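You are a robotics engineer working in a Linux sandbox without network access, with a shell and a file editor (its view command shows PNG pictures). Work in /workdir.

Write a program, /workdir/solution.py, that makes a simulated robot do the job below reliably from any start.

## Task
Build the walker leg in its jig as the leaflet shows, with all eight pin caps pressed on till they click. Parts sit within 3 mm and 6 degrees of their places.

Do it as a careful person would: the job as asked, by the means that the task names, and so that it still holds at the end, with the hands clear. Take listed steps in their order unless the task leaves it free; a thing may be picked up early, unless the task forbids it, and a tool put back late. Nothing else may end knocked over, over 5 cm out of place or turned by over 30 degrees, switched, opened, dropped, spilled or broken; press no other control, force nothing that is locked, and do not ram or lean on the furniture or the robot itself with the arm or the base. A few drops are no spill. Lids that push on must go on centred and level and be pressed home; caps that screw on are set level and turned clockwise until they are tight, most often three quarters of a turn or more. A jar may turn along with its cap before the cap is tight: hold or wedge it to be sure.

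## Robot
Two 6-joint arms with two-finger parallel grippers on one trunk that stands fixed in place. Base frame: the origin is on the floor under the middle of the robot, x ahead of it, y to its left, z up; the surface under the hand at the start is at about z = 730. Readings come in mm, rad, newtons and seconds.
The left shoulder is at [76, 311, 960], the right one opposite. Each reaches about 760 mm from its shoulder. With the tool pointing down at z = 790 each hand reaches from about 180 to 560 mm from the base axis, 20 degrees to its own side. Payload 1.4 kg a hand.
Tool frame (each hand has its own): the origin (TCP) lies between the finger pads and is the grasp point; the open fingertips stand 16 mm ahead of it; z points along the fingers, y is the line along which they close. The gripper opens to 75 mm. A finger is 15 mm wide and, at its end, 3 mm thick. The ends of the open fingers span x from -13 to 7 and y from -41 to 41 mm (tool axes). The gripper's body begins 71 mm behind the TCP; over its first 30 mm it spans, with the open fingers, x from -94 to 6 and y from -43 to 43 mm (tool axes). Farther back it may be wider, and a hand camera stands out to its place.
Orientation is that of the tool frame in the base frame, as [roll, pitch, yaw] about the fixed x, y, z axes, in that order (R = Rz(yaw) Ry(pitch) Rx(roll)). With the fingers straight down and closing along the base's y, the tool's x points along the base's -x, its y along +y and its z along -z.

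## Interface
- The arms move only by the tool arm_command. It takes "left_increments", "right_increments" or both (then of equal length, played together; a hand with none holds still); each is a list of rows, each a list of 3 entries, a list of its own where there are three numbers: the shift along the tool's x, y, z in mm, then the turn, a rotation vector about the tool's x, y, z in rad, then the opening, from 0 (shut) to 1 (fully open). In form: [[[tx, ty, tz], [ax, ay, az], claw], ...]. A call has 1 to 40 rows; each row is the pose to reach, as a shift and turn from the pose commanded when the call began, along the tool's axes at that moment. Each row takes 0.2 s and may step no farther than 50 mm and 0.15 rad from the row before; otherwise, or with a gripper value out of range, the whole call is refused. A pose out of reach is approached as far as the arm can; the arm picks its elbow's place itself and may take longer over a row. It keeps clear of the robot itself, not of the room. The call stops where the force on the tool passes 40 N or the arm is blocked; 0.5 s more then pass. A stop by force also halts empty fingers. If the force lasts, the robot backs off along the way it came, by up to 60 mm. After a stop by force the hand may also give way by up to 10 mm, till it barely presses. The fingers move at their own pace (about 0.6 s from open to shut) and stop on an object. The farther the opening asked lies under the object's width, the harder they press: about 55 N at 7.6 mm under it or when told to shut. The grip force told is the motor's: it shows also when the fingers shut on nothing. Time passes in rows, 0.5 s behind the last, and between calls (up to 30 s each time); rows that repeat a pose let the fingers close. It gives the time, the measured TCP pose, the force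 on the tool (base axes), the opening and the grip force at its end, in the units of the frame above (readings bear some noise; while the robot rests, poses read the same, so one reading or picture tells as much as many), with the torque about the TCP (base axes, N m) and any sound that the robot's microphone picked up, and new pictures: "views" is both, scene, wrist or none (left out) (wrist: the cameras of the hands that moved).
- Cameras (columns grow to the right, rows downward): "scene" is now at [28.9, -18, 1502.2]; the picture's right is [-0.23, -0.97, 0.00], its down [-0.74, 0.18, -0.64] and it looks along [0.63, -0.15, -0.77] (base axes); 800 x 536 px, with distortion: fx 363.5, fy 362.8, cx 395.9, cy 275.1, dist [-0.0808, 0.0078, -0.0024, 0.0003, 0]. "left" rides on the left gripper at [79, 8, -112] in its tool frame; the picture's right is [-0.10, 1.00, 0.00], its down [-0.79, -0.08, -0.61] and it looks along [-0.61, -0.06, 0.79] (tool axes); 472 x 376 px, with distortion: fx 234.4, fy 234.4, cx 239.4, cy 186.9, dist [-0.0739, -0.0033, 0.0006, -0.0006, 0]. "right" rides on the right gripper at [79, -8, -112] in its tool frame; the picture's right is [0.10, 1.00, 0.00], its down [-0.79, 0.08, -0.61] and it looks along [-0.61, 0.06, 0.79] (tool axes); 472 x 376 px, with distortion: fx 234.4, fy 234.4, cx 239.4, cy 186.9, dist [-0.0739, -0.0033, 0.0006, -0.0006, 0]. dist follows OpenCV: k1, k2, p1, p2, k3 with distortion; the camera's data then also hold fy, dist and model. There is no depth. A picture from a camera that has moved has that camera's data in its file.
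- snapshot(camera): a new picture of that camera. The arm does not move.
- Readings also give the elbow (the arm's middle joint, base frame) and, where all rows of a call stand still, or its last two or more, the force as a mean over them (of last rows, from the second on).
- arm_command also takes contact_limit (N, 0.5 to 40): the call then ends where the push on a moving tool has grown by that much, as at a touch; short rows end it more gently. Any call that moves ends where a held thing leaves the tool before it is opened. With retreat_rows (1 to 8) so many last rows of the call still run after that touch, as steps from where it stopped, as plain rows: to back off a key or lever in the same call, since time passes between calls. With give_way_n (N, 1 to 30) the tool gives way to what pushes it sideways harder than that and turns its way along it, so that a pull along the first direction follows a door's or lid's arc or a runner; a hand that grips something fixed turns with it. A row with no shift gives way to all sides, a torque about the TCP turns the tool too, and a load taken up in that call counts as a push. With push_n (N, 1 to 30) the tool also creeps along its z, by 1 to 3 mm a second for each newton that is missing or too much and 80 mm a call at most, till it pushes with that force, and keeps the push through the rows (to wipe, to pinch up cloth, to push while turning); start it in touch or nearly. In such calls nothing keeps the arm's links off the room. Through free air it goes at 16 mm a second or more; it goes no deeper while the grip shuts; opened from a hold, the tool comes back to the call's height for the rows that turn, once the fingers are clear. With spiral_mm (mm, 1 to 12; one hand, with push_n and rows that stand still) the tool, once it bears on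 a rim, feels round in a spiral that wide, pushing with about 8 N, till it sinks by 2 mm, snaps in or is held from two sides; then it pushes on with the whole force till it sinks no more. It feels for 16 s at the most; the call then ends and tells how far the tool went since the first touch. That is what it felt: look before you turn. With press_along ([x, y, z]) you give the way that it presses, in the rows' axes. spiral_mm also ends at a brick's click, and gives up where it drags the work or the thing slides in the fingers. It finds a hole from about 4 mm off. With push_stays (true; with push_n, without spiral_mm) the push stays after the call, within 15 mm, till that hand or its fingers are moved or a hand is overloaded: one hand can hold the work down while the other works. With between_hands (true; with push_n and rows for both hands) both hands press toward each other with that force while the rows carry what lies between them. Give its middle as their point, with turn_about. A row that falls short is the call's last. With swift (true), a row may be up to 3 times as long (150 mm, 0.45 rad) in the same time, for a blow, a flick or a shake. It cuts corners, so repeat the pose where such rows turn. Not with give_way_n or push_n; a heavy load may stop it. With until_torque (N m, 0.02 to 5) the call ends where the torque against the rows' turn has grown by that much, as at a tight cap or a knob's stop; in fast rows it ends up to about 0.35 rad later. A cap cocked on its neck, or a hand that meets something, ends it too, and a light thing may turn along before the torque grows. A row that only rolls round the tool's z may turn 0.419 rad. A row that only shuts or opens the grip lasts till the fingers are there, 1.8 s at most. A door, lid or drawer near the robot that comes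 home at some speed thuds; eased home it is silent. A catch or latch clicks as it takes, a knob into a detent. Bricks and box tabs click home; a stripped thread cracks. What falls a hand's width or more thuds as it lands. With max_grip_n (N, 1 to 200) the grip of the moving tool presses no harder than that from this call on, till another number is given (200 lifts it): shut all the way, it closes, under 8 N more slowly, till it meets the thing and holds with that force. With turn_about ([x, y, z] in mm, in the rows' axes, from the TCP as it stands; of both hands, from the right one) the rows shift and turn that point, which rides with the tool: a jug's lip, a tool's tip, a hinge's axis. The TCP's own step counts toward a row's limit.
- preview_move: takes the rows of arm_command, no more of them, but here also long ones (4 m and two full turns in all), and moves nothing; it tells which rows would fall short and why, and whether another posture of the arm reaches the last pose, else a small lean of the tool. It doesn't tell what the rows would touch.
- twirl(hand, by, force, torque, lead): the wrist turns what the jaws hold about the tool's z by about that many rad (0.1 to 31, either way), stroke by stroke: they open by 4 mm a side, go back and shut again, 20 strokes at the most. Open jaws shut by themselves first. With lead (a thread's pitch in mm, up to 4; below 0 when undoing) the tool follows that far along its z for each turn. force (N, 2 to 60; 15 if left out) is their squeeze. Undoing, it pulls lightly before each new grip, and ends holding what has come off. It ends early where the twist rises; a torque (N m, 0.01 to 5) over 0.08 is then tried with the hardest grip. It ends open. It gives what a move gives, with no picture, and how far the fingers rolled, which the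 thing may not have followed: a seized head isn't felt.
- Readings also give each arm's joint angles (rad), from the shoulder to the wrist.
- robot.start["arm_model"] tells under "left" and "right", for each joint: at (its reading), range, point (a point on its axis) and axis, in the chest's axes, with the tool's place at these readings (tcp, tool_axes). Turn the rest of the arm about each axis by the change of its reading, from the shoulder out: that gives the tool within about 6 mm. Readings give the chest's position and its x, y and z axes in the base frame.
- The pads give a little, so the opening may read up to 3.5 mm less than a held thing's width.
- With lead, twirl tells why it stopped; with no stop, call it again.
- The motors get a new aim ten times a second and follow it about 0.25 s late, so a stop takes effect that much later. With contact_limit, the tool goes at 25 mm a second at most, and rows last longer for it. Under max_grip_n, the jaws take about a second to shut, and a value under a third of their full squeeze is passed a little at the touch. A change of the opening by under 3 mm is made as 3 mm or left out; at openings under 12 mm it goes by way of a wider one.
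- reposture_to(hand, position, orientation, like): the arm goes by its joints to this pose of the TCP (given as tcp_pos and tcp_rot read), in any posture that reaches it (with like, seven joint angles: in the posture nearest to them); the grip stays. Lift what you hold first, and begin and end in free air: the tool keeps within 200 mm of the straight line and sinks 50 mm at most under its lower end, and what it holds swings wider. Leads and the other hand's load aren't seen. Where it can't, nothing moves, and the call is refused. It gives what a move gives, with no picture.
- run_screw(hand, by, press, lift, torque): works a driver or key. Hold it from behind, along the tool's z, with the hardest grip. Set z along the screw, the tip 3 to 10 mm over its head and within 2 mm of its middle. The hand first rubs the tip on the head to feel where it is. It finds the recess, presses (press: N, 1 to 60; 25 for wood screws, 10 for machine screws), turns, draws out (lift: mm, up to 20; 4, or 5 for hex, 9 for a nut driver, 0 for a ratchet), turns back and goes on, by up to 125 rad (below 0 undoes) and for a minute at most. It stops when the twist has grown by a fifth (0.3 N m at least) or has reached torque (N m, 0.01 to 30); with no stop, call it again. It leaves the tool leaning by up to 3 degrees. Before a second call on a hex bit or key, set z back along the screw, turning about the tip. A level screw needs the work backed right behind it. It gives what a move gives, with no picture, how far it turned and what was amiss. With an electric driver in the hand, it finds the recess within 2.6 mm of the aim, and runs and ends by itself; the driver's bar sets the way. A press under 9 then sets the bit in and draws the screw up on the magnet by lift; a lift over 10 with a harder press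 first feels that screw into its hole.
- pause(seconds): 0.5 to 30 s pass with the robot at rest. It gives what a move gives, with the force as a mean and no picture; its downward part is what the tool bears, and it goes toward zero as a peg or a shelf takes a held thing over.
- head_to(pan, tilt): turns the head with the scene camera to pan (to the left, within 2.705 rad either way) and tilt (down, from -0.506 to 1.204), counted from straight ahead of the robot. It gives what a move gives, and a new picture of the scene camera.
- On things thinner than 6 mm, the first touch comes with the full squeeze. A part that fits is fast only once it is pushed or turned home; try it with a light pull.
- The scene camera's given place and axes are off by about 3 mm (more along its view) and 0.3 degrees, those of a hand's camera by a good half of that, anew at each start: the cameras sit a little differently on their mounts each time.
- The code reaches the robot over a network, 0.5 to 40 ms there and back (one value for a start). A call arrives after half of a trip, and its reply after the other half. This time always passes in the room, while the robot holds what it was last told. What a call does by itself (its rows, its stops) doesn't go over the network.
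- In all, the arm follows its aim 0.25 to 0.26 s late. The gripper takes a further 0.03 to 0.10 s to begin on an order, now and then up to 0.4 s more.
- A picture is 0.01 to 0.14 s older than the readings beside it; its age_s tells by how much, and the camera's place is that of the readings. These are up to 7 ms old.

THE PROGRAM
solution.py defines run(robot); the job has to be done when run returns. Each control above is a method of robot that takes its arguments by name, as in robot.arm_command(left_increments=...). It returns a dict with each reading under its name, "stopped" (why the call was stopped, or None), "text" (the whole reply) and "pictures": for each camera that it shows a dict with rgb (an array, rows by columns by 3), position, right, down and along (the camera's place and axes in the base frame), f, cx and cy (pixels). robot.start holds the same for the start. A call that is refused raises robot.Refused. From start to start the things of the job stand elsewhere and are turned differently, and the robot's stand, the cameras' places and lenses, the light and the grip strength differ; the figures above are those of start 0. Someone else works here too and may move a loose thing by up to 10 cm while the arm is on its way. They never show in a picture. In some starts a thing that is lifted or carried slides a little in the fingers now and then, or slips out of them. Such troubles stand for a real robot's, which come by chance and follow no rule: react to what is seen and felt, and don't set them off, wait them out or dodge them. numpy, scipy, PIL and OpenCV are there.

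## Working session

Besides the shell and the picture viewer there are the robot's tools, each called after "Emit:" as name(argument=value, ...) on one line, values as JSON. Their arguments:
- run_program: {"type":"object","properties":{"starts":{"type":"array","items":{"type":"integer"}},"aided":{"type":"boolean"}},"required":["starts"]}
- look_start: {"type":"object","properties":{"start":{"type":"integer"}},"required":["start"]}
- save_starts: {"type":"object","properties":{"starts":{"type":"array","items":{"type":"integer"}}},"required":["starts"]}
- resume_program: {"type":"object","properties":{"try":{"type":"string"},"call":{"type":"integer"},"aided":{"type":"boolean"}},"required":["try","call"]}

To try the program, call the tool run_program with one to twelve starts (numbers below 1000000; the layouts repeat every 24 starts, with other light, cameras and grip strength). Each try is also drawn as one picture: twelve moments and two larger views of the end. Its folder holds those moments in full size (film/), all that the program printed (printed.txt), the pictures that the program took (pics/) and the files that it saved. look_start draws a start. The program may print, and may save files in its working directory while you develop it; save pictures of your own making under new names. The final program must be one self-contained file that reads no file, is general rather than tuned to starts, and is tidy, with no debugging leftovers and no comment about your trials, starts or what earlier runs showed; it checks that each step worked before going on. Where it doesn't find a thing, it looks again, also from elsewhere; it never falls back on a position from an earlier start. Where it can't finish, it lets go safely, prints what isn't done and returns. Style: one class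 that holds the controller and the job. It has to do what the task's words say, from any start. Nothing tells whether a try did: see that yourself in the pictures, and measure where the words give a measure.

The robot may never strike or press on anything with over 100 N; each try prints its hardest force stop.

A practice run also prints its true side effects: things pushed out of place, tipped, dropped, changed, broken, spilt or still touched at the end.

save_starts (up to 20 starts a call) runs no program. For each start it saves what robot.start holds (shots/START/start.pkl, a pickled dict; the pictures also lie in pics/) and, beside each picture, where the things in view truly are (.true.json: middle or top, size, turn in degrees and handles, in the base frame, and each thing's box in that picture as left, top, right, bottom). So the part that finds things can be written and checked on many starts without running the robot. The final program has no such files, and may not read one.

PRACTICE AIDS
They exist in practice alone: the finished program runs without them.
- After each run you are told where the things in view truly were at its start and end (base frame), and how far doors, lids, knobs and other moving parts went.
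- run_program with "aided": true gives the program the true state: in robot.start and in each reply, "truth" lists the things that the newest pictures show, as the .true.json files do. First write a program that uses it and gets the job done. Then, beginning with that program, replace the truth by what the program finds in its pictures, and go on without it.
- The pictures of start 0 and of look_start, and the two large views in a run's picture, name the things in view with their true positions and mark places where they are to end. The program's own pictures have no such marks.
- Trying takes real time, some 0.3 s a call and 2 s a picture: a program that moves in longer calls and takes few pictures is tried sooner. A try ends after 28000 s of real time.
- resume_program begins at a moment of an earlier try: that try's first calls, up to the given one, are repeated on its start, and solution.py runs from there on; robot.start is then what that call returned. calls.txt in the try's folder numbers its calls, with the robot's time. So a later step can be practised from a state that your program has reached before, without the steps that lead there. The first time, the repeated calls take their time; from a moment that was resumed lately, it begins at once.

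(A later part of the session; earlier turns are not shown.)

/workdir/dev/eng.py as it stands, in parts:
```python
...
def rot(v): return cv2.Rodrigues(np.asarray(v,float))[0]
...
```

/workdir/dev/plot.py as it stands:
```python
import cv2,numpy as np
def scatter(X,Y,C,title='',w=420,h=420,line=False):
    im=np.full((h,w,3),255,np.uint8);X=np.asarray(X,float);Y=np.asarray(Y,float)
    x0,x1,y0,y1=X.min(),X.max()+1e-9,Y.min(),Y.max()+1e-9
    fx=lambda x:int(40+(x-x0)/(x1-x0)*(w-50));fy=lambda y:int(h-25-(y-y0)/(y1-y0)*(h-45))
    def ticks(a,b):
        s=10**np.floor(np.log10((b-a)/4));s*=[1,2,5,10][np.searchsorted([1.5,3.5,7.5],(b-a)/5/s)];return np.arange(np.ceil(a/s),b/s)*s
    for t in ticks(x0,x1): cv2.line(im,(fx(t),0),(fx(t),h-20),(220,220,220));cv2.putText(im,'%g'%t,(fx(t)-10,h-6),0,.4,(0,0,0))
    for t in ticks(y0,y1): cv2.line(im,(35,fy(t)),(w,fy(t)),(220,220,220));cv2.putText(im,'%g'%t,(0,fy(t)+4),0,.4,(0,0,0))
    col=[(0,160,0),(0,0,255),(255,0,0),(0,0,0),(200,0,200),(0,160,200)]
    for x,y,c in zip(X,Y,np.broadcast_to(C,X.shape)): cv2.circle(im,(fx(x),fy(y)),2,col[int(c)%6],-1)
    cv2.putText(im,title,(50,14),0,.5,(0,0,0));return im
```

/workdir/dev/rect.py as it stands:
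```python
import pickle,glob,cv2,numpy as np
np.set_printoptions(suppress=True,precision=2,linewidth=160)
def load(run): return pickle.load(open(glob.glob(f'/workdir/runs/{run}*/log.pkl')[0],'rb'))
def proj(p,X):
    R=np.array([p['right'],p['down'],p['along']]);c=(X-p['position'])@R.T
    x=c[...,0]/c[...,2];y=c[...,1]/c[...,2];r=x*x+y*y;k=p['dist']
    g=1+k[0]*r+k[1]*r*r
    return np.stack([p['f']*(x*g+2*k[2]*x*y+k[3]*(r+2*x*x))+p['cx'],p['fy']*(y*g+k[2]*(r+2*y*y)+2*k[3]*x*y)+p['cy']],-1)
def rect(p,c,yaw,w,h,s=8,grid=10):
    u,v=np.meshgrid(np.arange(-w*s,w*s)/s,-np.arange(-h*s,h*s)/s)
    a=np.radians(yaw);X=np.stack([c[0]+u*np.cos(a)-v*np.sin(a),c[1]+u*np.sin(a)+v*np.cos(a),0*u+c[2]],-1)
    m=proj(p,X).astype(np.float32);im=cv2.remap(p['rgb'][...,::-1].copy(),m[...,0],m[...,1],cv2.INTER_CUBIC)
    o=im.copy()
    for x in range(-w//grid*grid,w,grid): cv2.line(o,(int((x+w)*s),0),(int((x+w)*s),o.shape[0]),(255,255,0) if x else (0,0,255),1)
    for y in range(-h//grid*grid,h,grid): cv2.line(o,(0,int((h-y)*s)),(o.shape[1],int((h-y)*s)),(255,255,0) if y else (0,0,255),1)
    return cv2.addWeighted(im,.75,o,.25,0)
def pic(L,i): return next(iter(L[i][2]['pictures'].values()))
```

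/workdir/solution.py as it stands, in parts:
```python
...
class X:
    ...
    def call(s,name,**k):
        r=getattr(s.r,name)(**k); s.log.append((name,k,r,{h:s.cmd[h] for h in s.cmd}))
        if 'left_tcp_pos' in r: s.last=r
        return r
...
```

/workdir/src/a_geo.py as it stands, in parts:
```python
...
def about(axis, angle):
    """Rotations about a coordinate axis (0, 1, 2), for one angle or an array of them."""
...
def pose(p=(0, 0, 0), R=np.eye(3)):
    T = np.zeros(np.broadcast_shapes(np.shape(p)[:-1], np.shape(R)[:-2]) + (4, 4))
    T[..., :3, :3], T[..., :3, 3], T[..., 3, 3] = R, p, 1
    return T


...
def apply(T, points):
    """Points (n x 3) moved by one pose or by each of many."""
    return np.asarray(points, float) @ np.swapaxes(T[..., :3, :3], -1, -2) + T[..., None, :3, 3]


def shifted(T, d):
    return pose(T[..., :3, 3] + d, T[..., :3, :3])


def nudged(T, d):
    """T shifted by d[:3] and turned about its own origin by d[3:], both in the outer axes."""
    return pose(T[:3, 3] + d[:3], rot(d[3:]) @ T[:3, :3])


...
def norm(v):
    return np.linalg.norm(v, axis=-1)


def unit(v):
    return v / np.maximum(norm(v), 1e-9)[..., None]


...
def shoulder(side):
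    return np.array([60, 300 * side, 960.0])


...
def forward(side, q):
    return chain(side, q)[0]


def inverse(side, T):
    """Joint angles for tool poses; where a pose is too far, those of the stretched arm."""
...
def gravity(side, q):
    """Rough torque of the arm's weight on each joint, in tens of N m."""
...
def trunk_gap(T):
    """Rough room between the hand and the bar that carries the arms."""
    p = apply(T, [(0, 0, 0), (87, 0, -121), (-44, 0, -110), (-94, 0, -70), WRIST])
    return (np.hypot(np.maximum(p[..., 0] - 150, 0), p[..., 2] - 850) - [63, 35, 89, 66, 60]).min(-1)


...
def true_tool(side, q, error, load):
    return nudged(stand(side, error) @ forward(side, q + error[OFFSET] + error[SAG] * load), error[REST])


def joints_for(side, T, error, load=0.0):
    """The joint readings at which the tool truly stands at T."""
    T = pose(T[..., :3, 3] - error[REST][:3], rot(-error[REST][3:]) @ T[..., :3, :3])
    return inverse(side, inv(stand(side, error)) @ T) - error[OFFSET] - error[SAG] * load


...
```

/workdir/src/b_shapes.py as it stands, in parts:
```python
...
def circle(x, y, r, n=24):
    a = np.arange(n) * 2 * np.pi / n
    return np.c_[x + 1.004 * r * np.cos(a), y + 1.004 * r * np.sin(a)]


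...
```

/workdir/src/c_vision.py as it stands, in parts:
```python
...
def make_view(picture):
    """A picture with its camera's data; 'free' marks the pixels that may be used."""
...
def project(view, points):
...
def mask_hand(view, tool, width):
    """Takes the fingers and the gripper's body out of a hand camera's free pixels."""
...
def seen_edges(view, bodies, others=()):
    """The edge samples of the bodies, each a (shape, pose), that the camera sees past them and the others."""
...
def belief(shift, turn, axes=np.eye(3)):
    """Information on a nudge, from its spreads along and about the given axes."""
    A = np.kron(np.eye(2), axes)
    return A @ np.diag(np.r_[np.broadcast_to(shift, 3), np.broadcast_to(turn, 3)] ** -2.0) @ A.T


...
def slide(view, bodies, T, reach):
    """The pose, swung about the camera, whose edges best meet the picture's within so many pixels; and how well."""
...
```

View /tmp/m.png

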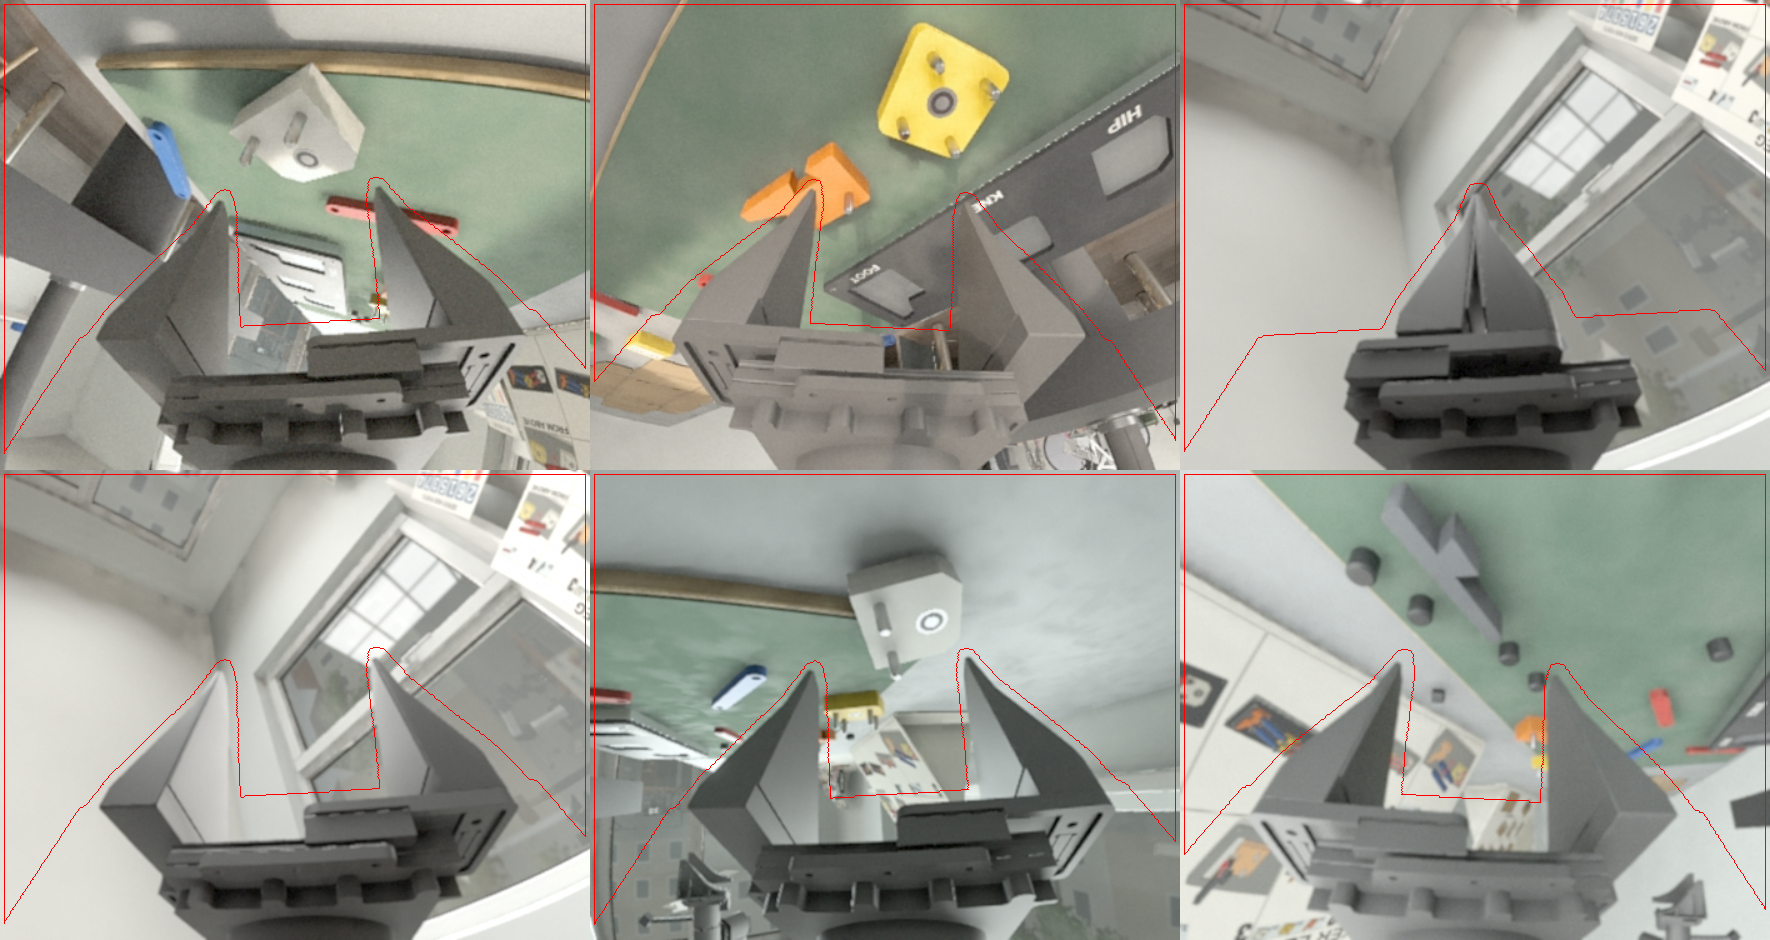

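```bash
cd /workdir/src; cat > /workdir/dev/ctl0.py <<'E'


DOWN = np.diag([-1.0, 1.0, -1.0])


def tool_turn(heading, pitch=0.0, roll=0.0):
    """Fingers down, the camera on the side opposite the heading; pitch leans the fingers toward the heading."""
    return about(2, heading) @ about(1, -np.asarray(pitch)) @ about(0, roll) @ DOWN


def reach_margin(q):
    return np.minimum(q - LIMITS[0], LIMITS[1] - q).min(-1)


class LegBuilder:
    def __init__(self, robot):
        self.robot = robot
        self.arms = [Record(name=name, side=side, error=ERROR_MEAN.copy(), doubt=np.diag(ERROR_SPREAD ** 2), q=None, aim=None,
                            lag=0.0, claw=1.0, held=None) for name, side in (('left', 1), ('right', -1))]
        self.note(robot.start)
        for arm in self.arms:
            arm.mount = inv(forward(arm.side, arm.q)) @ make_view(robot.start['pictures'][arm.name]).T

    def note(self, reply):
        """Takes in the readings of a reply."""
        for arm in self.arms:
            read = pose(reply[arm.name + '_tcp_pos'], Rotation.from_euler('xyz', reply[arm.name + '_tcp_rot']).as_matrix())
            q = inverse(arm.side, read)
            moved = np.zeros(6) if arm.q is None else q - arm.q
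            arm.aim = q if arm.aim is None else q + np.clip(arm.aim - q, -1.6 * STICTION, 1.6 * STICTION)
            arm.lag = np.clip(arm.lag - moved[0], -SHOULDER_PLAY, SHOULDER_PLAY)
            keep = np.ones(30)
            keep[REST] = np.exp(-norm(moved) / 0.5)
            arm.error *= keep
            arm.doubt = arm.doubt * np.outer(keep, keep) + np.diag((1 - keep ** 2) * ERROR_SPREAD ** 2)
            arm.q, arm.load = q, gravity(arm.side, q)
            arm.width, arm.force = reply[arm.name + '_gripper_width'], np.array(reply[arm.name + '_contact_force'])
        return reply

    def tool(self, arm, error=None):
        return true_tool(arm.side, arm.q + np.r_[arm.lag, np.zeros(5)], arm.error if error is None else error, arm.load)

    def camera(self, arm, error=None):
        error = arm.error if error is None else error
        return self.tool(arm, error) @ nudged(arm.mount, error[MOUNT])

    def joints(self, arm, T):
        q = joints_for(arm.side, T, arm.error)
        return joints_for(arm.side, T, arm.error, gravity(arm.side, q))

    def send(self, arm, aims, **options):
        """Plays the joint aims as rows of one call."""
        back = inv(forward(arm.side, arm.aim))
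        steps = [gap(np.eye(4), back @ forward(arm.side, q)) for q in aims]
        rows = [[s[:3].tolist(), s[3:].tolist(), float(arm.claw)] for s in steps]
        arm.aim = aims[-1]
        return self.note(self.robot.arm_command(**{arm.name + '_increments': rows}, views='none', **options))

    def follow(self, arm, path, pace=1.0, **options):
        aims, q = [], arm.aim
        for goal in path:
            d = gap(forward(arm.side, q), forward(arm.side, goal))
            n = int(max(norm(d[:3]) / 35, norm(d[3:]) / 0.12, np.abs(goal - q).max() / 0.12) / pace) + 1
            aims += list(np.linspace(q, goal, n + 1)[1:])
            q = goal
        for i in range(0, len(aims), 22):
            reply = self.send(arm, aims[i:i + 22], **options)
        return reply

    def aim_for(self, arm, T):
        """The aim that brings the tool to T, with the joints' friction and play allowed for."""
        q = self.joints(arm, T)
        move = q - arm.q - np.r_[arm.lag, np.zeros(5)]
        push = np.sign(move) * (STICTION + np.r_[SHOULDER_PLAY, np.zeros(5)])
        return np.where(np.abs(move) > [4e-4, 4e-4, 6e-4, 1e-3, 1e-3, 2e-3], q + push, arm.aim)

    def look(self, arm):
        view = make_view(self.robot.snapshot(camera=arm.name)['pictures'][arm.name])
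        view.T = self.camera(arm)
        mask_hand(view, self.tool(arm), arm.width)
        return view

    def sight_jig(self, arm, view, search=False):
        """Finds the jig in a hand camera's picture and learns the arm's errors from it."""
        bodies, others = self.built, [(SHAPES[arm.held.kind], self.tool(arm) @ arm.held.grip)] if arm.held else []
        if search:
            starts = [slide(view, bodies, self.jig @ pose(R=about(2, a)), 40)[0] for a in np.radians([-6, -3, 0, 3, 6])]
            found = max((fit(view, bodies, T, belief(15, 0.1), (9, 9) + COARSE) for T in starts + [self.jig]), key=lambda f: f.score)
        else:
            found = fit(view, bodies, self.jig, belief(3, 0.015), (5, 4) + FINE, others)
        view.found = found
        if found.score < 0.3 or found.count < 40:
            return False
        seen, error = inv(view.T) @ found.T, arm.error
        for _ in range(3):
            miss = lambda e: gap(self.jig, self.camera(arm, e) @ seen)
            r = miss(error)
            J = np.array([(miss(error + d) - r) / 1e-5 for d in 1e-5 * np.eye(30)]).T
            S = J @ arm.doubt @ J.T + np.linalg.inv(found.info) * 1.5
            gain = arm.doubt @ J.T @ np.linalg.inv(S)
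            r = r + J @ (arm.error - error)
            error = arm.error - gain @ r
        view.chi = r @ np.linalg.solve(S, r)
        if view.chi > 40:
            return False
        arm.error, arm.doubt = error, arm.doubt - gain @ S @ gain.T
        view.T = self.camera(arm)
        return True

    def go(self, arm, T, **options):
        return self.follow(arm, [self.aim_for(arm, T)], **options)

    def calibrate(self, arm):
        centre = apply(self.jig, [(0, 0, 15)])[0]
        d = centre - shoulder(arm.side)
        heading = np.arctan2(d[1], d[0])
        sight = unit(np.array([-0.36, 0, 0.93]))
        for turn, pitch, roll, far in ((0, .1, 0, 300), (-.9, .2, 0, 240), (-1.6, 0, .4, 220), (-.7, .6, -.2, 220), (0, -.2, 0, 220), (.7, .6, .2, 220), (1.6, 0, -.4, 220), (.9, .1, 0, 220)):
            R = tool_turn(heading + turn, pitch, roll)
            T = pose(centre - R @ (arm.mount[:3, 3] + far * sight), R)
            q = self.joints(arm, T)
            if reach_margin(q) < .03 or trunk_gap(T) < 20:
                print('skip', turn, q); continue
            self.follow(arm, [q])
            view = self.look(arm)
            before = self.tool(arm)
            ok = self.sight_jig(arm, view, True)
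            print('cal', turn, ok, 'score %.2f n %.0f chi %.1f' % (view.found.score, view.found.count, getattr(view, 'chi', -1)), show(gap(before, self.tool(arm))))
        print(np.degrees(arm.error[:12]), show(arm.error[STAND]), show(arm.error[MOUNT]))
E
cat > /workdir/dev/harness.py <<'E'


import pickle, time, traceback, os
np.set_printoptions(suppress=True, precision=2, linewidth=170)
def show(d): return '[%.1f %.1f %.1f|%.2f %.2f %.2f]' % (*d[:3], *np.degrees(d[3:]))
class Logged:
    def __init__(s, robot): s.r = robot; s.start = robot.start; s.Refused = robot.Refused; s.log = [('start', {}, robot.start)]
    def __getattr__(s, name):
        def f(**k):
            r = getattr(s.r, name)(**k); s.log.append((name, k, r)); return r
        return f
    def save(s): pickle.dump(s.log, open('log.pkl', 'wb'))
def truth(robot, name): 
    return [pose([*t['centre'][:2], t['foot_top_z'][0]], about(2, np.radians(t['yaw']))) for t in robot.start['truth'] if t['name'] == name]
def overlay(view, bodies, others=(), sc=3, name=None):
    im = cv2.resize((255 * (view.rgb[..., ::-1] / 255.) ** .7).astype(np.uint8), None, fx=sc, fy=sc, interpolation=cv2.INTER_CUBIC)
    for i, b in enumerate(bodies):
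        e = seen_edges(view, [b], [o for o in bodies if o is not b])
        for x, y in (project(view, e[:, :3]) + .5) * sc - .5: cv2.circle(im, (int(x * 16), int(y * 16)), 12, (255, 0, 255), -1, cv2.LINE_AA, 4)
    if name: cv2.imwrite(name + '.jpg', im[:270 * sc])
    return im
E
cat > /workdir/dev/x1.py <<'E'
def run(robot):
    robot = Logged(robot); b = LegBuilder(robot)
    try:
        b.jig = truth(robot, 'leg jig')[0]; b.built = [(SHAPES['jig'], np.eye(4))]
        for a in b.arms: b.go(a, pose([250, 480 * a.side, 980], DOWN))
        L = b.arms[0]; b.calibrate(L)
        rng = np.random.default_rng(1)
        for p, hd, pt in (([440, 100], -.3, 0), ([450, 0], -1.2, .1), ([470, -90], -.6, .5), ([330, 60], 0, 0), ([540, 250], .8, .2)):
            for mode in ('one', 'slow', 'dither'):
                T = pose([*p, 830], tool_turn(hd, pt)); b.go(L, shifted(T, [20, -20, 40])); out = []
                for dz in (0, 0, 0, 0, -10, -10, -10, -14, -14):
                    G = shifted(T, [0, 0, dz])
                    if mode == 'one': b.go(L, G)
                    elif mode == 'slow':
                        q0, q1 = L.aim, b.aim_for(L, G); b.send(L, [q0 + (q1 - q0) * u for u in (.4, .7, .88, .96, 1)])
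                    else:
                        q1 = b.joints(L, G); b.send(L, [(L.aim + q1) / 2] + [q1 + STICTION * u for u in (1.5, 1.5, -1.3, -1.3, 1.15, 1.15, -1., -1., 0)])
                    out.append('%5.1f%5.1f%5.1f' % tuple(gap(G, b.tool(L))[:3]))
                print('%-6s' % mode, ' |'.join(out))
    except Exception: traceback.print_exc()
    robot.save()
E
cd /workdir; cat src/[abc]_*.py dev/ctl0.py dev/harness.py dev/x1.py > solution.py
```

```text
(no output)
```

Emit:
run_program(starts=[1], aided=true)

```text
start 1: the program ran to its end; ended at 270 s after 166 calls; force stops 0; side effects: none; picture: runs/010_start1/film.png
truly, at the start (base frame, mm): leg jig middle [442.0, 8.0, 751.0], turned -90.0 degrees; hip block middle [541.0, 208.0, 758.0], turned -106.0 degrees; knee block middle [621.0, 272.0, 758.0], turned -177.0 degrees; foot block middle [550.0, 351.0, 758.0], turned 76.0 degrees; foot sole middle [612.0, -8.0, 750.0], turned -63.0 degrees; thigh link middle [344.0, 110.0, 746.0], turned -71.0 degrees; thigh link middle [449.0, 351.0, 746.0], turned 38.0 degrees; shin link middle [433.0, 253.0, 746.0], turned -85.0 degrees; shin link middle [485.0, -337.0, 746.0], turned 13.0 degrees; pin cap middle [576.0, 48.0, 748.0], turned -121.0 degrees; pin cap middle [311.0, -230.0, 736.0], turned -179.0 degrees; pin cap middle [547.0, -68.0, 748.0], turned -34.0 degrees; pin cap middle [376.0, -300.0, 748.0], turned -139.0 degrees; pin cap middle [356.0, -339.0, 748.0], turned -46.0 degrees; pin cap middle [590.0, -162.0, 748.0], turned -115.0 degrees; green project board middle [480.0, 10.0, 736.0], turned -90.0 degrees
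truly, at the end (base frame, mm): leg jig middle [442.0, 8.0, 751.0], turned -90.0 degrees; hip block middle [541.0, 208.0, 758.0], turned -106.0 degrees; knee block middle [621.0, 272.0, 758.0], turned -177.0 degrees; foot block middle [550.0, 351.0, 758.0], turned 76.0 degrees; foot sole middle [612.0, -8.0, 750.0], turned -63.0 degrees; thigh link middle [344.0, 110.0, 746.0], turned -71.0 degrees; thigh link middle [449.0, 351.0, 746.0], turned 38.0 degrees; shin link middle [433.0, 253.0, 746.0], turned -85.0 degrees; shin link middle [485.0, -337.0, 746.0], turned 13.0 degrees; pin cap middle [576.0, 48.0, 748.0], turned -121.0 degrees; pin cap middle [311.0, -230.0, 736.0], turned -179.0 degrees; pin cap middle [547.0, -68.0, 748.0], turned -34.0 degrees; pin cap middle [376.0, -300.0, 748.0], turned -139.0 degrees; pin cap middle [636.0, -196.0, 748.0], turned -136.0 degrees; pin cap middle [356.0, -339.0, 748.0], turned -46.0 degrees; pin cap middle [590.0, -162.0, 748.0], turned -115.0 degrees
truly, parts that move: brown mailer right front ear turns from 90 (shut) to 0 (open) degrees: -0 at the start, -0 to -0 on the way, -0 at the end
-1.42  0.79  0.    0.16  0.69  2.29  4.78  0.  ] [3.6 -0.7 -2.9|0.58 -0.02 0.15] [-0.4 0.2 -0.3|-0.33 -0.12 -0.02]
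one     -0.9  0.5 -0.2 | -0.0  0.7  0.0 |  1.0 -0.0  0.8 |  0.3 -1.1 -1.0 | -2.5  0.1 -3.9 | -0.4 -1.3  3.8 | -1.1  0.2 -1.6 | -0.5 -0.3 -0.5 | -0.6  0.2  0.4
slow    -1.7 -1.8 -0.9 | -0.3  0.9 -1.2 |  1.7 -0.6  1.7 | -0.5 -0.2  0.2 | -0.3 -0.1 -1.5 |  1.5 -0.8 -0.1 | -0.8  0.4 -1.1 | -1.8  0.9 -2.9 |  0.6 -0.2  1.8
dither  -1.7 -2.5 -0.5 | -1.4 -1.4 -1.2 | -1.3 -1.0 -0.8 | -0.9 -1.7  0.9 |  0.0 -1.8 -0.2 | -0.8 -0.9  1.1 | -1.4 -0.6 -1.0 |  0.5 -0.7  0.5 |  0.7 -1.0 -0.3
one     -0.6 -1.3  2.1 |  3.1 -2.6  3.4 | -2.6  2.8 -3.1 | -0.1  0.8  0.6 | -0.7  1.3 -2.3 |  2.4 -1.8  4.5 | -0.7  0.5  0.2 |  0.1 -0.4 -0.5 |  2.0 -1.0  2.2
slow    -1.2 -0.1  2.1 |  0.7 -1.4  2.5 |  0.2 -0.1 -2.0 |  0.9 -0.6  0.5 | -0.9  0.5 -3.1 |  1.8 -1.2  5.1 | -0.3  0.3 -1.7 |  2.0 -1.4  0.4 |  0.1  0.5 -2.6
dither  -1.1 -1.4  0.8 | -0.2 -2.0  1.8 |  1.2 -3.0  2.3 |  0.9 -2.0  2.7 | -0.4 -1.1  1.3 |  0.9 -2.5  5.1 |  0.8 -2.4  4.7 |  2.5 -3.7  6.5 | -1.0 -0.8  3.1
one      1.1 -2.6  2.3 |  0.6 -1.3  1.1 | -0.1 -0.3 -0.4 |  1.7 -1.5  2.3 |  2.3 -1.3  2.8 |  0.1 -1.4 -0.1 |  1.5 -1.7  3.7 |  0.1 -0.9 -0.7 | -0.2 -0.7 -0.9
slow    -0.2  1.6 -0.2 | -1.3  0.4 -2.4 |  1.5  0.4  0.5 | -0.4  1.1 -0.3 | -0.2  0.6  0.1 |  0.5 -1.1  0.4 |  0.3 -0.2 -0.6 |  0.4  0.7 -1.6 |  0.5 -0.6 -1.3
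dither   1.2 -1.4  8.7 |  0.5 -2.4  7.5 |  1.4 -3.3  9.7 | -0.5 -1.3  3.5 | -1.5 -0.4  3.7 | -0.4 -1.3  5.1 |  0.0 -1.0  4.2 | -0.2 -0.4  4.1 |  1.1 -1.9  7.7
one      0.9  1.2  3.8 |  2.6 -0.4  3.7 | -0.8  0.1  0.6 |  1.4 -0.9  2.1 | -2.1  0.0  1.1 | -0.6 -0.7  2.7 |  2.2 -2.5  1.1 | -2.5  1.1 -1.4 | -0.6 -0.1  1.5
slow    -1.4 -0.7  2.0 | -1.9 -0.1 -2.8 |  0.9 -1.3 -0.2 |  1.5 -1.1  0.6 | -0.4  0.3  0.7 |  2.5 -2.0  0.7 | -2.3  1.6  1.2 |  1.1 -1.5  1.3 | -2.4  1.4 -1.1
dither  -0.5 -2.9  3.0 |  0.3 -2.6  1.6 | -0.3 -2.0  0.8 |  0.5 -2.0  1.9 |  0.0 -1.3  1.3 |  0.1 -2.0  2.1 |  0.5 -2.0  1.7 |  0.5 -2.5  2.8 | -0.0 -2.0  1.1
one     -1.5  0.1  2.8 | -2.0  0.1 -1.3 |  0.3 -0.6  2.3 | -1.0 -0.4 -0.2 | -1.8  0.4  1.3 |  1.4 -0.5  2.1 |  0.1  0.3  2.1 | -1.1 -1.2 -0.3 | -0.5 -0.0 -0.0
slow    -0.5  0.0  0.1 | -0.3  0.0  0.4 |  1.1 -0.2  1.2 |  0.5  0.7 -0.3 | -0.4 -0.4 -2.2 |  1.6 -0.3  2.7 | -0.1 -0.1  0.4 | -0.4 -1.0 -1.7 |  1.9  1.9  0.4
dither   1.1 -1.4  0.4 | -0.4 -0.5 -1.8 |  1.0  0.0  1.9 |  1.7  0.9 -0.5 |  0.5  0.8 -0.0 |  0.9  0.2  0.7 | -1.5  1.0 -1.3 |  0.5  0.9 -0.7 |  0.8  0.6 -0.2
```

```bash
cd /workdir; head -c 1500 runs/010_start1/printed.txt; cat > dev/lib.py <<'E'
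import sys,pickle,time,glob;sys.path.insert(0,'/workdir/dev')
from rect import load
from eng import sheet
from plot import scatter
exec(''.join(open(f).read() for f in sorted(glob.glob('/workdir/src/[a-d]_*.py'))))
exec(open('/workdir/dev/harness.py').read())
def readT(r,h): return pose(r[h+'_tcp_pos'],Rotation.from_euler('xyz',r[h+'_tcp_rot']).as_matrix())
E
cat > /tmp/t.py <<'E'
exec(open('/workdir/dev/lib.py').read())
A=load('010');aim=readT(A[0][2],'left');D=[]
for n,k,r in A[1:]:
    if 'left_increments' in k:
        w=k['left_increments'][-1];aim=aim@pose(w[0],rot(w[1]))
        D.append((len(k['left_increments']),inverse(1,aim),inverse(1,readT(r,'left')),np.delete(r['left_joint angles'],2)))
for a,b in list(zip(D,D[1:]))[-150:-100]:
    f=lambda v:' '.join('%5.1f'%x for x in v*1e3)
    print(b[0],'cmd',f(b[1]-a[1]),'| got',f(b[2]-a[2]),'| slack',f(b[1]-b[2]))
E
python3 /tmp/t.py
```

```text
cal 0 True score 0.46 n 620 chi 0.4 [0.3 2.8 2.4|0.01 0.76 1.40]
cal -0.9 True score 0.61 n 463 chi 5.1 [2.0 -0.2 0.4|-0.32 0.06 0.20]
cal -1.6 True score 0.58 n 477 chi 13.4 [-1.3 0.4 -3.5|-0.16 0.45 -0.29]
cal -0.7 True score 0.75 n 444 chi 1.4 [0.1 -0.1 0.9|-0.05 -0.07 0.09]
skip 0 [ 0.68  1.36  0.25  1.7   1.59 -0.  ]
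cal 0.7 True score 0.73 n 698 chi 4.3 [0.5 1.0 1.0|0.10 -0.15 -0.04]
cal 1.6 True score 0.66 n 473 chi 4.8 [0.3 -0.4 -0.5|-0.08 0.27 0.00]
cal 0.9 True score 0.57 n 681 chi 5.9 [0.0 -1.1 0.0|-0.08 0.03 -0.06]
[-0.63 -0.53 -0.3   1.5  -1.42  0.79  0.    0.16  0.69  2.29  4.78  0.  ] [3.6 -0.7 -2.9|0.58 -0.02 0.15] [-0.4 0.2 -0.3|-0.33 -0.12 -0.02]
one     -0.9  0.5 -0.2 | -0.0  0.7  0.0 |  1.0 -0.0  0.8 |  0.3 -1.1 -1.0 | -2.5  0.1 -3.9 | -0.4 -1.3  3.8 | -1.1  0.2 -1.6 | -0.5 -0.3 -0.5 | -0.6  0.2  0.4
slow    -1.7 -1.8 -0.9 | -0.3  0.9 -1.2 |  1.7 -0.6  1.7 | -0.5 -0.2  0.2 | -0.3 -0.1 -1.5 |  1.5 -0.8 -0.1 | -0.8  0.4 -1.1 | -1.8  0.9 -2.9 |  0.6 -0.2  1.8
dither  -1.7 -2.5 -0.5 | -1.4 -1.4 -1.2 | -1.3 -1.0 -0.8 | -0.9 -1.7  0.9 |  0.0 -1.8 -0.2 | -0.8 -0.9  1.1 | -1.4 -0.6 -1.0 |  0.5 -0.7  0.5 |  0.7 -1.0 -0.3
one     -0.6 -1.3  2.1 |  3.1 -2.6  3.4 | -2.6  2.8 -3.1 | -0.1  0.8  0.6 | -0.7  1.3 -2.3 |  2.4 -1.8  4.5 | -0.7  0.5  0.2 |  0.1 -0.4 -0.5 |  2.0 -1.0  2.2
slow    -1.2 -0.1  2.1 |  0.7 -1.4  2.5 |  0.2 -0.1 -2.0 |  0.9 -0.6  0.5 | -0.9  0.5 -3.1 |  1.8 -1.2  5.1 | -0.3  0.3 -1.7 |  2.0 -1.4  0.4 |  0.1  0.5 -2.6
dither  -1.1 -1.4  0.8 | -0.2 -26 cmd -156.7  52.0 -155.1 179.6 -82.2 -700.9 | got -147.9  56.7 -167.9 190.9 -73.1 -701.2 | slack  -4.5   5.4  -1.1   1.8  -5.3  -4.1
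4 cmd -17.2 -155.7 429.7 -289.5   7.9 -16.6 | got -19.0 -138.1 420.8 -278.6   1.0 -15.0 | slack  -2.7 -12.1   7.8  -9.1   1.6  -5.8
1 cmd   0.0   0.1  -0.1  -2.7  -0.0   0.0 | got  -0.7  -4.9   6.6  -8.6   1.1  -0.7 | slack  -2.0  -7.2   1.1  -3.2   0.5  -5.1
1 cmd   9.8  18.0 -14.0  12.0   0.0  -0.0 | got   5.6   2.6  -8.3   3.7   0.3  -1.4 | slack   2.2   8.2  -4.6   5.2   0.2  -3.6
1 cmd   0.0  -0.0  14.0 -12.0  -9.2   0.0 | got   0.4   5.0  -1.2  -0.7  -6.5   0.4 | slack   1.8   3.2  10.6  -6.1  -2.4  -4.1
1 cmd   0.1  11.1  21.7 -31.5   9.0   0.1 | got   3.9  10.2  35.5 -37.5   7.8  -2.1 | slack  -2.1   4.1  -3.2  -0.2  -1.2  -1.9
1 cmd  -9.5 -17.9 -14.0  12.0  -9.0   7.2 | got  -8.3  -7.3 -19.7  18.6  -8.7   4.6 | slack  -3.2  -6.5   2.4  -6.7  -1.5   0.6
1 cmd   0.1  18.0  14.0 -12.0   9.0  -7.0 | got   1.0   3.7  15.6 -16.4   5.6  -1.0 | slack  -4.1   7.8   0.8  -2.3   1.9  -5.3
1 cmd   0.0   4.8   7.6 -12.4   0.0   0.0 | got  -0.8   6.7  -0.0  -6.8  -1.0   1.2 | slack  -3.2   5.9   8.4  -7.9   2.9  -6.5
1 cmd  -0.1 -18.0  -0.0   0.0  -0.0  -0.3 | got  -0.8  -2.6   1.0   1.5  -0.0  -0.8 | slack  -2.5  -9.6   7.4  -9.4   2.9  -6.0
4 cmd  26.2 139.3 -457.1 332.9   0.1  23.4 | got  24.1 122.0 -440.6 315.2   3.0  17.0 | slack  -0.3   7.7  -9.1   8.3  -0.1   0.4
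5 cmd -26.4 -155.2 429.1 -289.3  -9.2 -23.8 | got -20.4 -133.7 410.5 -271.0  -6.5 -17.3 | slack  -6.4 -13.8   9.4 -10.0  -2.8  -6.0
5 cmd  -2.1   0.0  -0.0  -0.6   9.0   0.0 | got  -5.4  -2.8   5.5  -5.2   3.4  -3.4 | slack  -3.0 -11.0   3.9  -5.3   2.9  -2.6
5 cmd   9.6  -0.1 -14.0  12.0   0.0  -0.0 | got   6.5   0.6 -13.9   6.3   1.0  -2.5 | slack   0.0 -11.6   3.8   0.3   1.9  -0.1
5 cmd   0.0   0.0  14.0 -12.0   0.0   7.0 | got   0.7  -5.1  15.8  -7.6  -0.3   7.7 | slack  -0.7  -6.6   2.0  -4.0   2.1  -0.8
5 cmd   0.1  29.2  20.3 -31.5   0.0  -6.7 | got  -0.3  19.7  12.8 -27.6  -0.9  -4.3 | slack  -0.2   2.9   9.5  -7.9   3.0  -3.2
5 cmd  -0.1 -18.0   0.0  -0.0  -0.0   0.0 | got   0.3  -2.3  -3.2  -2.5   1.2  -0.7 | slack  -0.6 -12.8  12.8  -5.4   1.8  -2.5
5 cmd   0.0   0.0   2.2   0.0   0.0  -0.0 | got   0.5  -2.3   9.5   0.0   0.9  -1.5 | slack  -1.1 -10.5   5.5  -5.5   0.9  -1.1
5 cmd  -9.2  22.8   7.6 -12.4   0.0   7.1 | got  -6.1   5.3  15.0 -17.3  -1.3   6.9 | slack  -4.2   7.1  -1.9  -0.5   2.3  -0.8
5 cmd   9.5 -18.0 -14.0  12.0  -0.0  -7.0 | got   5.6  -4.0 -13.7   8.8   1.3  -4.4 | slack  -0.3  -6.9  -2.3   2.7   0.9  -3.4
4 cmd  16.5 138.6 -441.6 320.4   0.0  23.5 | got  13.3 122.6 -436.8 314.2  -0.6  12.3 | slack   2.9   9.0  -7.1   8.9   1.6   7.7
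10 cmd -19.4 -145.7 421.0 -282.4  -4.5 -16.8 | got -14.3 -135.6 413.6 -274.0  -6.0  -9.3 | slack  -2.2  -1.1   0.3   0.5   3.1   0.2
10 cmd   0.0   0.0  -0.0   0.0  -0.0   0.0 | got  -2.3   2.1  -0.3   0.3   0.7  -0.3 | slack   0.1  -3.2   0.7   0.2   2.4   0.5
10 cmd   0.0   0.0  -0.0   0.0  -0.0   0.0 | got   0.3  -0.8  -0.6   1.7   1.9  -1.7 | slack  -0.2  -2.4   1.3  -1.5   0.5   2.2
10 cmd   0.0   0.0  -0.0   0.0  -0.0   0.0 | got   0.8   0.1  -7.2   5.9  -1.8   2.8 | slack  -1.0  -2.5   8.5  -7.4   2.3  -0.6
10 cmd   0.3  11.1  20.4 -31.5   0.0   0.3 | got  -0.2   9.6  26.7 -42.3   0.9  -0.2 | slack  -0.5  -1.0   2.2   3.4   1.3  -0.1
10 cmd   0.0   0.0  -0.0   0.0  -0.0   0.0 | got  -2.9  -5.3   4.7   2.3  -2.3   1.1 | slack   2.4   4.3  -2.5   1.1   3.6  -1.3
10 cmd   0.0   0.0  -0.0   0.0  -0.0   0.0 | got   1.1   7.7  -4.1   3.4  -0.1  -0.9 | slack   1.3  -3.4   1.6  -2.3   3.7  -0.4
10 cmd   0.1   4.8   7.6 -12.4   0.0   0.1 | got   3.5   1.4   6.0 -15.7   4.4  -0.5 | slack  -2.2   0.0   3.2   1.0  -0.7   0.2
10 cmd   0.0   0.0  -0.0   0.0  -0.0   0.0 | got  -0.2  -0.2   3.4  -5.3  -0.6   1.8 | slack  -1.9   0.3  -0.2   6.3  -0.0  -1.5
8 cmd 225.6 378.4 -931.2 469.4 -52.3 -679.6 | got 222.1 376.2 -915.3 463.5 -52.9 -676.7 | slack   1.5   2.6 -16.2  12.2   0.6  -4.5
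5 cmd -14.0 -202.1 501.9 -322.1   8.5  -5.6 | got  -7.1 -190.0 481.5 -305.2   7.4  -6.4 | slack  -5.4  -9.6   4.2  -4.7   1.7  -3.7
1 cmd  -1.0  18.0 -14.0   0.0  -0.0   0.0 | got  -2.6   4.0 -13.6  -3.4   0.4  -0.8 | slack  -3.8   4.4   3.8  -1.3   1.4  -2.9
1 cmd   0.0  -0.0  14.0  12.0  -0.0  -0.1 | got  -0.7   9.4  10.4  16.8   0.8   1.2 | slack  -3.1  -5.0   7.5  -6.2   0.6  -4.1
1 cmd   9.5 -18.0  -0.1 -11.9   0.1   0.0 | got   4.6 -15.5  13.4 -18.9   0.0  -3.2 | slack   1.8  -7.5  -6.0   0.8   0.6  -0.8
1 cmd   0.3  21.2  33.5 -36.7  -0.0   0.1 | got  -0.7   3.9  43.8 -45.0  -0.6   1.1 | slack   2.8   9.8 -16.3   9.0   1.2  -1.9
1 cmd   0.7   1.4 -18.0  12.0   0.0  -0.0 | got   1.9  11.1 -49.2  27.9  -0.4  -1.5 | slack   1.6   0.1  14.9  -6.8   1.6  -0.4
1 cmd  -0.0 -17.9  22.6 -11.8   0.0   0.0 | got  -0.2 -11.6  40.2 -20.0  -0.6   1.2 | slack   1.9  -6.1  -2.7   1.4   2.2  -1.7
1 cmd   0.1  19.8  -1.6 -14.2   0.0   0.0 | got   1.1   4.1  10.6 -18.9   1.1   0.4 | slack   0.8   9.6 -14.9   6.0   1.1  -2.0
1 cmd  -9.5  -0.0  -7.4  12.0  -0.1  -0.0 | got  -4.3   2.9 -16.7   9.1   3.8  -3.1 | slack  -4.4   6.6  -5.7   8.9  -2.7   1.1
5 cmd  13.7 171.5 -530.9 359.2  -8.5  11.3 | got   7.0 154.3 -486.4 335.6  -9.7   6.9 | slack   2.2  23.8 -50.2  32.5  -1.6   5.5
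5 cmd -14.0 -197.7 498.5 -315.7   8.5 -11.4 | got  -7.0 -155.0 433.0 -267.0   4.8  -3.7 | slack  -4.8 -18.9  15.3 -16.2   2.2  -2.2
5 cmd  -0.1   0.1   8.5 -12.0   0.0   0.0 | got  -0.6  -3.7   5.1 -13.0   0.1   0.1 | slack  -4.3 -15.1  18.8 -15.2   2.1  -2.3
5 cmd   0.1  18.2   3.2   0.2  -0.0  -0.0 | got  -0.7   0.0  18.1 -13.3   1.7   0.0 | slack  -3.6   3.1   3.9  -1.7   0.4  -2.3
5 cmd  -0.0  -0.2 -13.7  11.8   0.0  -0.0 | got  -0.0   1.6 -13.0   8.7   0.7   0.1 | slack  -3.6   1.3   3.3   1.5  -0.4  -2.4
5 cmd   0.1   3.8  46.3 -48.2  -9.0   0.1 | got   0.4   6.2  42.7 -39.3  -2.6  -1.1 | slack  -3.9  -1.0   6.9  -7.4  -6.7  -1.3
5 cmd  -0.1 -18.3 -13.4  11.7   0.0  -0.0 | got  -2.5  -9.2 -16.0   8.9  -3.8   0.6 | slack  -1.5 -10.1   9.5  -4.6  -2.9  -1.9
5 cmd   9.8  18.4  13.3 -11.6   9.0   0.0 | got   7.5   0.8  26.1 -17.3   5.1  -4.2 | slack   0.9   7.4  -3.3   1.0   1.0   2.3
5 cmd  -9.5   2.0  -1.9 -14.1  -0.0   7.3 | got  -6.3   5.7  -4.3 -11.0  -1.0   8.2 | slack  -2.3   3.7  -0.8  -2.1   1.9   1.4
5 cmd   9.6   0.0  -0.1  12.0   0.0  -7.0 | got   4.9   9.4  -4.8  11.1   0.5  -5.0 | slack   2.4  -5.7   3.8  -1.2   1.5  -0.7
```

```bash
cd /workdir; cat >> /tmp/t.py <<'E'
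E=np.array([d[2]-d[3] for d in D])*1e3;print('ik-joint mean',E.mean(0),'sd',E.std(0))
P=np.array([gap(forward(1,d[3]),forward(1,d[2])) for d in D]);print(P.std(0)*[1,1,1,1e3,1e3,1e3])
for a,b in list(zip(D,D[1:]))[-118:-100]:
    print(b[0],'cmd',f(b[1]-a[1]),'| joints',f(b[3]-a[3]),'| ik',f(b[2]-a[2]))
A=load('008')
for e in A[3:40]:
    n,k,r=e[:3]
    if 'left_elbow' in r: print(n,len(k.get('left_increments',[])),np.round(k['left_increments'][-1][0],1) if 'left_increments' in k else '',r['t'],r['left_tcp_pos'],r['left_tcp_rot'],r['left_joint angles'])
E
python3 /tmp/t.py | tail -n +51
```

```text
ik-joint mean [ 0.09  0.38 -0.86  0.44 -0.16 -0.  ] sd [0.67 2.69 5.47 3.11 0.83 0.86]
[0.28 0.3  0.35 0.94 1.13 1.04]
1 cmd  -1.0  18.0 -14.0   0.0  -0.0   0.0 | joints  -2.0   7.0 -21.0   3.0   0.0   0.0 | ik  -2.6   4.0 -13.6  -3.4   0.4  -0.8
1 cmd   0.0  -0.0  14.0  12.0  -0.0  -0.1 | joints  -1.0   8.0  12.0  13.0   0.0  -1.0 | ik  -0.7   9.4  10.4  16.8   0.8   1.2
1 cmd   9.5 -18.0  -0.1 -11.9   0.1   0.0 | joints   5.0 -15.0  16.0 -18.0   0.0   0.0 | ik   4.6 -15.5  13.4 -18.9   0.0  -3.2
1 cmd   0.3  21.2  33.5 -36.7  -0.0   0.1 | joints   0.0   5.0  40.0 -44.0   0.0   0.0 | ik  -0.7   3.9  43.8 -45.0  -0.6   1.1
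1 cmd   0.7   1.4 -18.0  12.0   0.0  -0.0 | joints   2.0  10.0 -49.0  27.0   0.0  -2.0 | ik   1.9  11.1 -49.2  27.9  -0.4  -1.5
1 cmd  -0.0 -17.9  22.6 -11.8   0.0   0.0 | joints   0.0 -12.0  40.0 -20.0   0.0   2.0 | ik  -0.2 -11.6  40.2 -20.0  -0.6   1.2
1 cmd   0.1  19.8  -1.6 -14.2   0.0   0.0 | joints   1.0   4.0  12.0 -19.0   1.0   0.0 | ik   1.1   4.1  10.6 -18.9   1.1   0.4
1 cmd  -9.5  -0.0  -7.4  12.0  -0.1  -0.0 | joints  -5.0   5.0 -19.0  11.0   4.0  -2.0 | ik  -4.3   2.9 -16.7   9.1   3.8  -3.1
5 cmd  13.7 171.5 -530.9 359.2  -8.5  11.3 | joints   7.0 136.0 -450.0 316.0 -11.0   5.0 | ik   7.0 154.3 -486.4 335.6  -9.7   6.9
5 cmd -14.0 -197.7 498.5 -315.7   8.5 -11.4 | joints  -7.0 -138.0 400.0 -250.0   6.0  -3.0 | ik  -7.0 -155.0 433.0 -267.0   4.8  -3.7
5 cmd  -0.1   0.1   8.5 -12.0   0.0   0.0 | joints   0.0  -5.0   7.0 -14.0   0.0   0.0 | ik  -0.6  -3.7   5.1 -13.0   0.1   0.1
5 cmd   0.1  18.2   3.2   0.2  -0.0  -0.0 | joints  -2.0   0.0  17.0 -14.0   1.0   0.0 | ik  -0.7   0.0  18.1 -13.3   1.7   0.0
5 cmd  -0.0  -0.2 -13.7  11.8   0.0  -0.0 | joints   0.0   3.0 -16.0  12.0   0.0   0.0 | ik  -0.0   1.6 -13.0   8.7   0.7   0.1
5 cmd   0.1   3.8  46.3 -48.2  -9.0   0.1 | joints   2.0   6.0  44.0 -40.0  -3.0   0.0 | ik   0.4   6.2  42.7 -39.3  -2.6  -1.1
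5 cmd  -0.1 -18.3 -13.4  11.7   0.0  -0.0 | joints  -3.0  -7.0 -21.0  12.0  -2.0  -2.0 | ik  -2.5  -9.2 -16.0   8.9  -3.8   0.6
5 cmd   9.8  18.4  13.3 -11.6   9.0   0.0 | joints   7.0   0.0  28.0 -19.0   5.0  -2.0 | ik   7.5   0.8  26.1 -17.3   5.1  -4.2
5 cmd  -9.5   2.0  -1.9 -14.1  -0.0   7.3 | joints  -6.0   5.0  -4.0 -12.0  -1.0   7.0 | ik  -6.3   5.7  -4.3 -11.0  -1.0   8.2
5 cmd   9.6   0.0  -0.1  12.0   0.0  -7.0 | joints   6.0  10.0  -5.0  12.0   0.0  -5.0 | ik   4.9   9.4  -4.8  11.1   0.5  -5.0
arm_command 0  8.4 [251.3, 482.5, 978.0] [3.128, 0.002, -3.14] [-0.654, 0.089, 0.0, 1.74, 1.304, 1.58, -0.653]
pause 0  9.4 [251.3, 482.5, 978.0] [3.128, 0.002, -3.14] [-0.654, 0.089, 0.0, 1.74, 1.304, 1.58, -0.653]
pause 0  10.4 [251.2, 482.5, 978.0] [3.128, 0.002, -3.14] [-0.654, 0.089, 0.0, 1.74, 1.304, 1.58, -0.653]
pause 0  11.4 [251.2, 482.5, 978.0] [3.129, 0.002, -3.14] [-0.654, 0.089, 0.0, 1.74, 1.304, 1.58, -0.653]
arm_command 0  12.2 [251.2, 482.5, 978.0] [3.129, 0.002, -3.14] [-0.654, 0.089, 0.0, 1.74, 1.304, 1.58, -0.653]
arm_command 0  12.9 [251.2, 482.4, 978.0] [3.129, 0.002, -3.14] [-0.654, 0.089, 0.0, 1.74, 1.304, 1.58, -0.653]
arm_command 0  13.6 [251.2, 482.4, 978.0] [3.129, 0.002, -3.14] [-0.654, 0.089, 0.0, 1.74, 1.304, 1.58, -0.653]
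arm_command 0  14.3 [251.2, 482.4, 978.0] [3.129, 0.002, -3.14] [-0.654, 0.089, 0.0, 1.74, 1.304, 1.58, -0.653]
arm_command 0  15.0 [251.2, 482.4, 978.0] [3.129, 0.002, -3.14] [-0.654, 0.089, 0.0, 1.74, 1.304, 1.58, -0.653]
arm_command 0  15.7 [251.2, 482.4, 978.0] [3.129, 0.002, -3.14] [-0.654, 0.089, 0.0, 1.74, 1.304, 1.58, -0.653]
arm_command 0  17.3 [251.1, 482.4, 978.0] [3.129, 0.002, -3.14] [-0.654, 0.089, 0.0, 1.74, 1.304, 1.58, -0.653]
arm_command 0  18.8 [251.1, 482.4, 978.0] [3.129, 0.002, -3.14] [-0.654, 0.089, 0.0, 1.74, 1.304, 1.58, -0.653]
arm_command 0  20.3 [251.1, 482.3, 978.0] [3.129, 0.002, -3.14] [-0.654, 0.089, 0.0, 1.74, 1.304, 1.58, -0.653]
arm_command 0  24.8 [251.1, 482.3, 978.0] [3.129, 0.002, -3.14] [-0.654, 0.089, 0.0, 1.74, 1.304, 1.58, -0.653]
arm_command 0  29.3 [251.0, 482.2, 978.0] [3.129, 0.002, -3.14] [-0.654, 0.089, 0.0, 1.74, 1.304, 1.58, -0.653]
arm_command 0  33.8 [251.0, 482.2, 978.1] [3.129, 0.002, -3.14] [-0.654, 0.089, 0.0, 1.74, 1.304, 1.58, -0.653]
pause 0  36.4 [250.9, 482.1, 978.1] [3.129, 0.002, -3.14] [-0.654, 0.087, 0.0, 1.742, 1.304, 1.58, -0.653]
pause 0  38.9 [250.9, 482.1, 978.1] [3.129, 0.002, -3.14] [-0.654, 0.087, 0.0, 1.742, 1.304, 1.58, -0.653]
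arm_command 0  39.6 [250.9, 482.1, 978.1] [3.129, 0.002, -3.14] [-0.654, 0.087, 0.0, 1.742, 1.304, 1.58, -0.653]
arm_command 0  40.3 [250.9, 482.1, 978.1] [3.129, 0.002, -3.14] [-0.654, 0.087, 0.0, 1.742, 1.304, 1.58, -0.653]
arm_command 0  41.0 [250.9, 482.1, 978.1] [3.129, 0.002, -3.14] [-0.654, 0.087, 0.0, 1.742, 1.304, 1.58, -0.653]
arm_command 0  41.7 [250.9, 482.1, 978.1] [3.129, 0.002, -3.14] [-0.654, 0.087, 0.0, 1.742, 1.304, 1.58, -0.653]
arm_command 0  42.4 [250.9, 482.1, 978.1] [3.129, 0.002, -3.14] [-0.654, 0.087, 0.0, 1.742, 1.304, 1.58, -0.653]
arm_command 0  45.0 [251.1, 481.9, 978.1] [3.129, 0.002, -3.14] [-0.654, 0.087, 0.0, 1.742, 1.304, 1.58, -0.653]
arm_command 0  47.5 [251.1, 481.9, 978.1] [3.129, 0.002, -3.14] [-0.654, 0.087, 0.0, 1.742, 1.304, 1.58, -0.653]
arm_command 0  50.0 [251.1, 481.9, 978.1] [3.129, 0.002, -3.14] [-0.654, 0.087, 0.0, 1.742, 1.304, 1.58, -0.653]
arm_command 0  52.5 [251.1, 481.9, 978.1] [3.129, 0.002, -3.14] [-0.654, 0.087, 0.0, 1.742, 1.304, 1.58, -0.653]
arm_command 0  55.0 [251.1, 481.8, 978.1] [3.129, 0.002, -3.14] [-0.654, 0.087, 0.0, 1.742, 1.304, 1.58, -0.653]
arm_command 0  57.1 [251.1, 481.8, 978.1] [3.131, 0.002, -3.14] [-0.654, 0.087, 0.0, 1.742, 1.304, 1.58, -0.653]
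arm_command 0  59.3 [251.1, 481.8, 978.1] [3.131, 0.002, -3.14] [-0.654, 0.087, 0.0, 1.742, 1.306, 1.58, -0.653]
arm_command 0  61.4 [251.0, 481.8, 978.1] [3.131, 0.002, -3.14] [-0.654, 0.087, 0.0, 1.742, 1.306, 1.58, -0.653]
arm_command 0  63.5 [251.0, 481.8, 978.1] [3.131, 0.002, -3.14] [-0.654, 0.087, 0.0, 1.742, 1.306, 1.58, -0.653]
arm_command 0  65.6 [251.0, 481.7, 978.2] [3.131, 0.002, -3.14] [-0.654, 0.087, 0.0, 1.742, 1.306, 1.578, -0.653]
arm_command 0  66.9 [251.0, 481.7, 978.2] [3.131, 0.002, -3.14] [-0.654, 0.087, 0.0, 1.742, 1.306, 1.578, -0.653]
arm_command 0  68.0 [251.0, 481.7, 978.2] [3.131, 0.002, -3.14] [-0.654, 0.087, 0.0, 1.742, 1.306, 1.578, -0.653]
arm_command 0  69.4 [251.0, 481.7, 978.2] [3.131, 0.002, -3.14] [-0.654, 0.087, 0.0, 1.742, 1.306, 1.578, -0.653]
arm_command 0  70.5 [251.0, 481.7, 978.2] [3.131, 0.002, -3.14] [-0.654, 0.087, 0.0, 1.742, 1.306, 1.578, -0.653]
```

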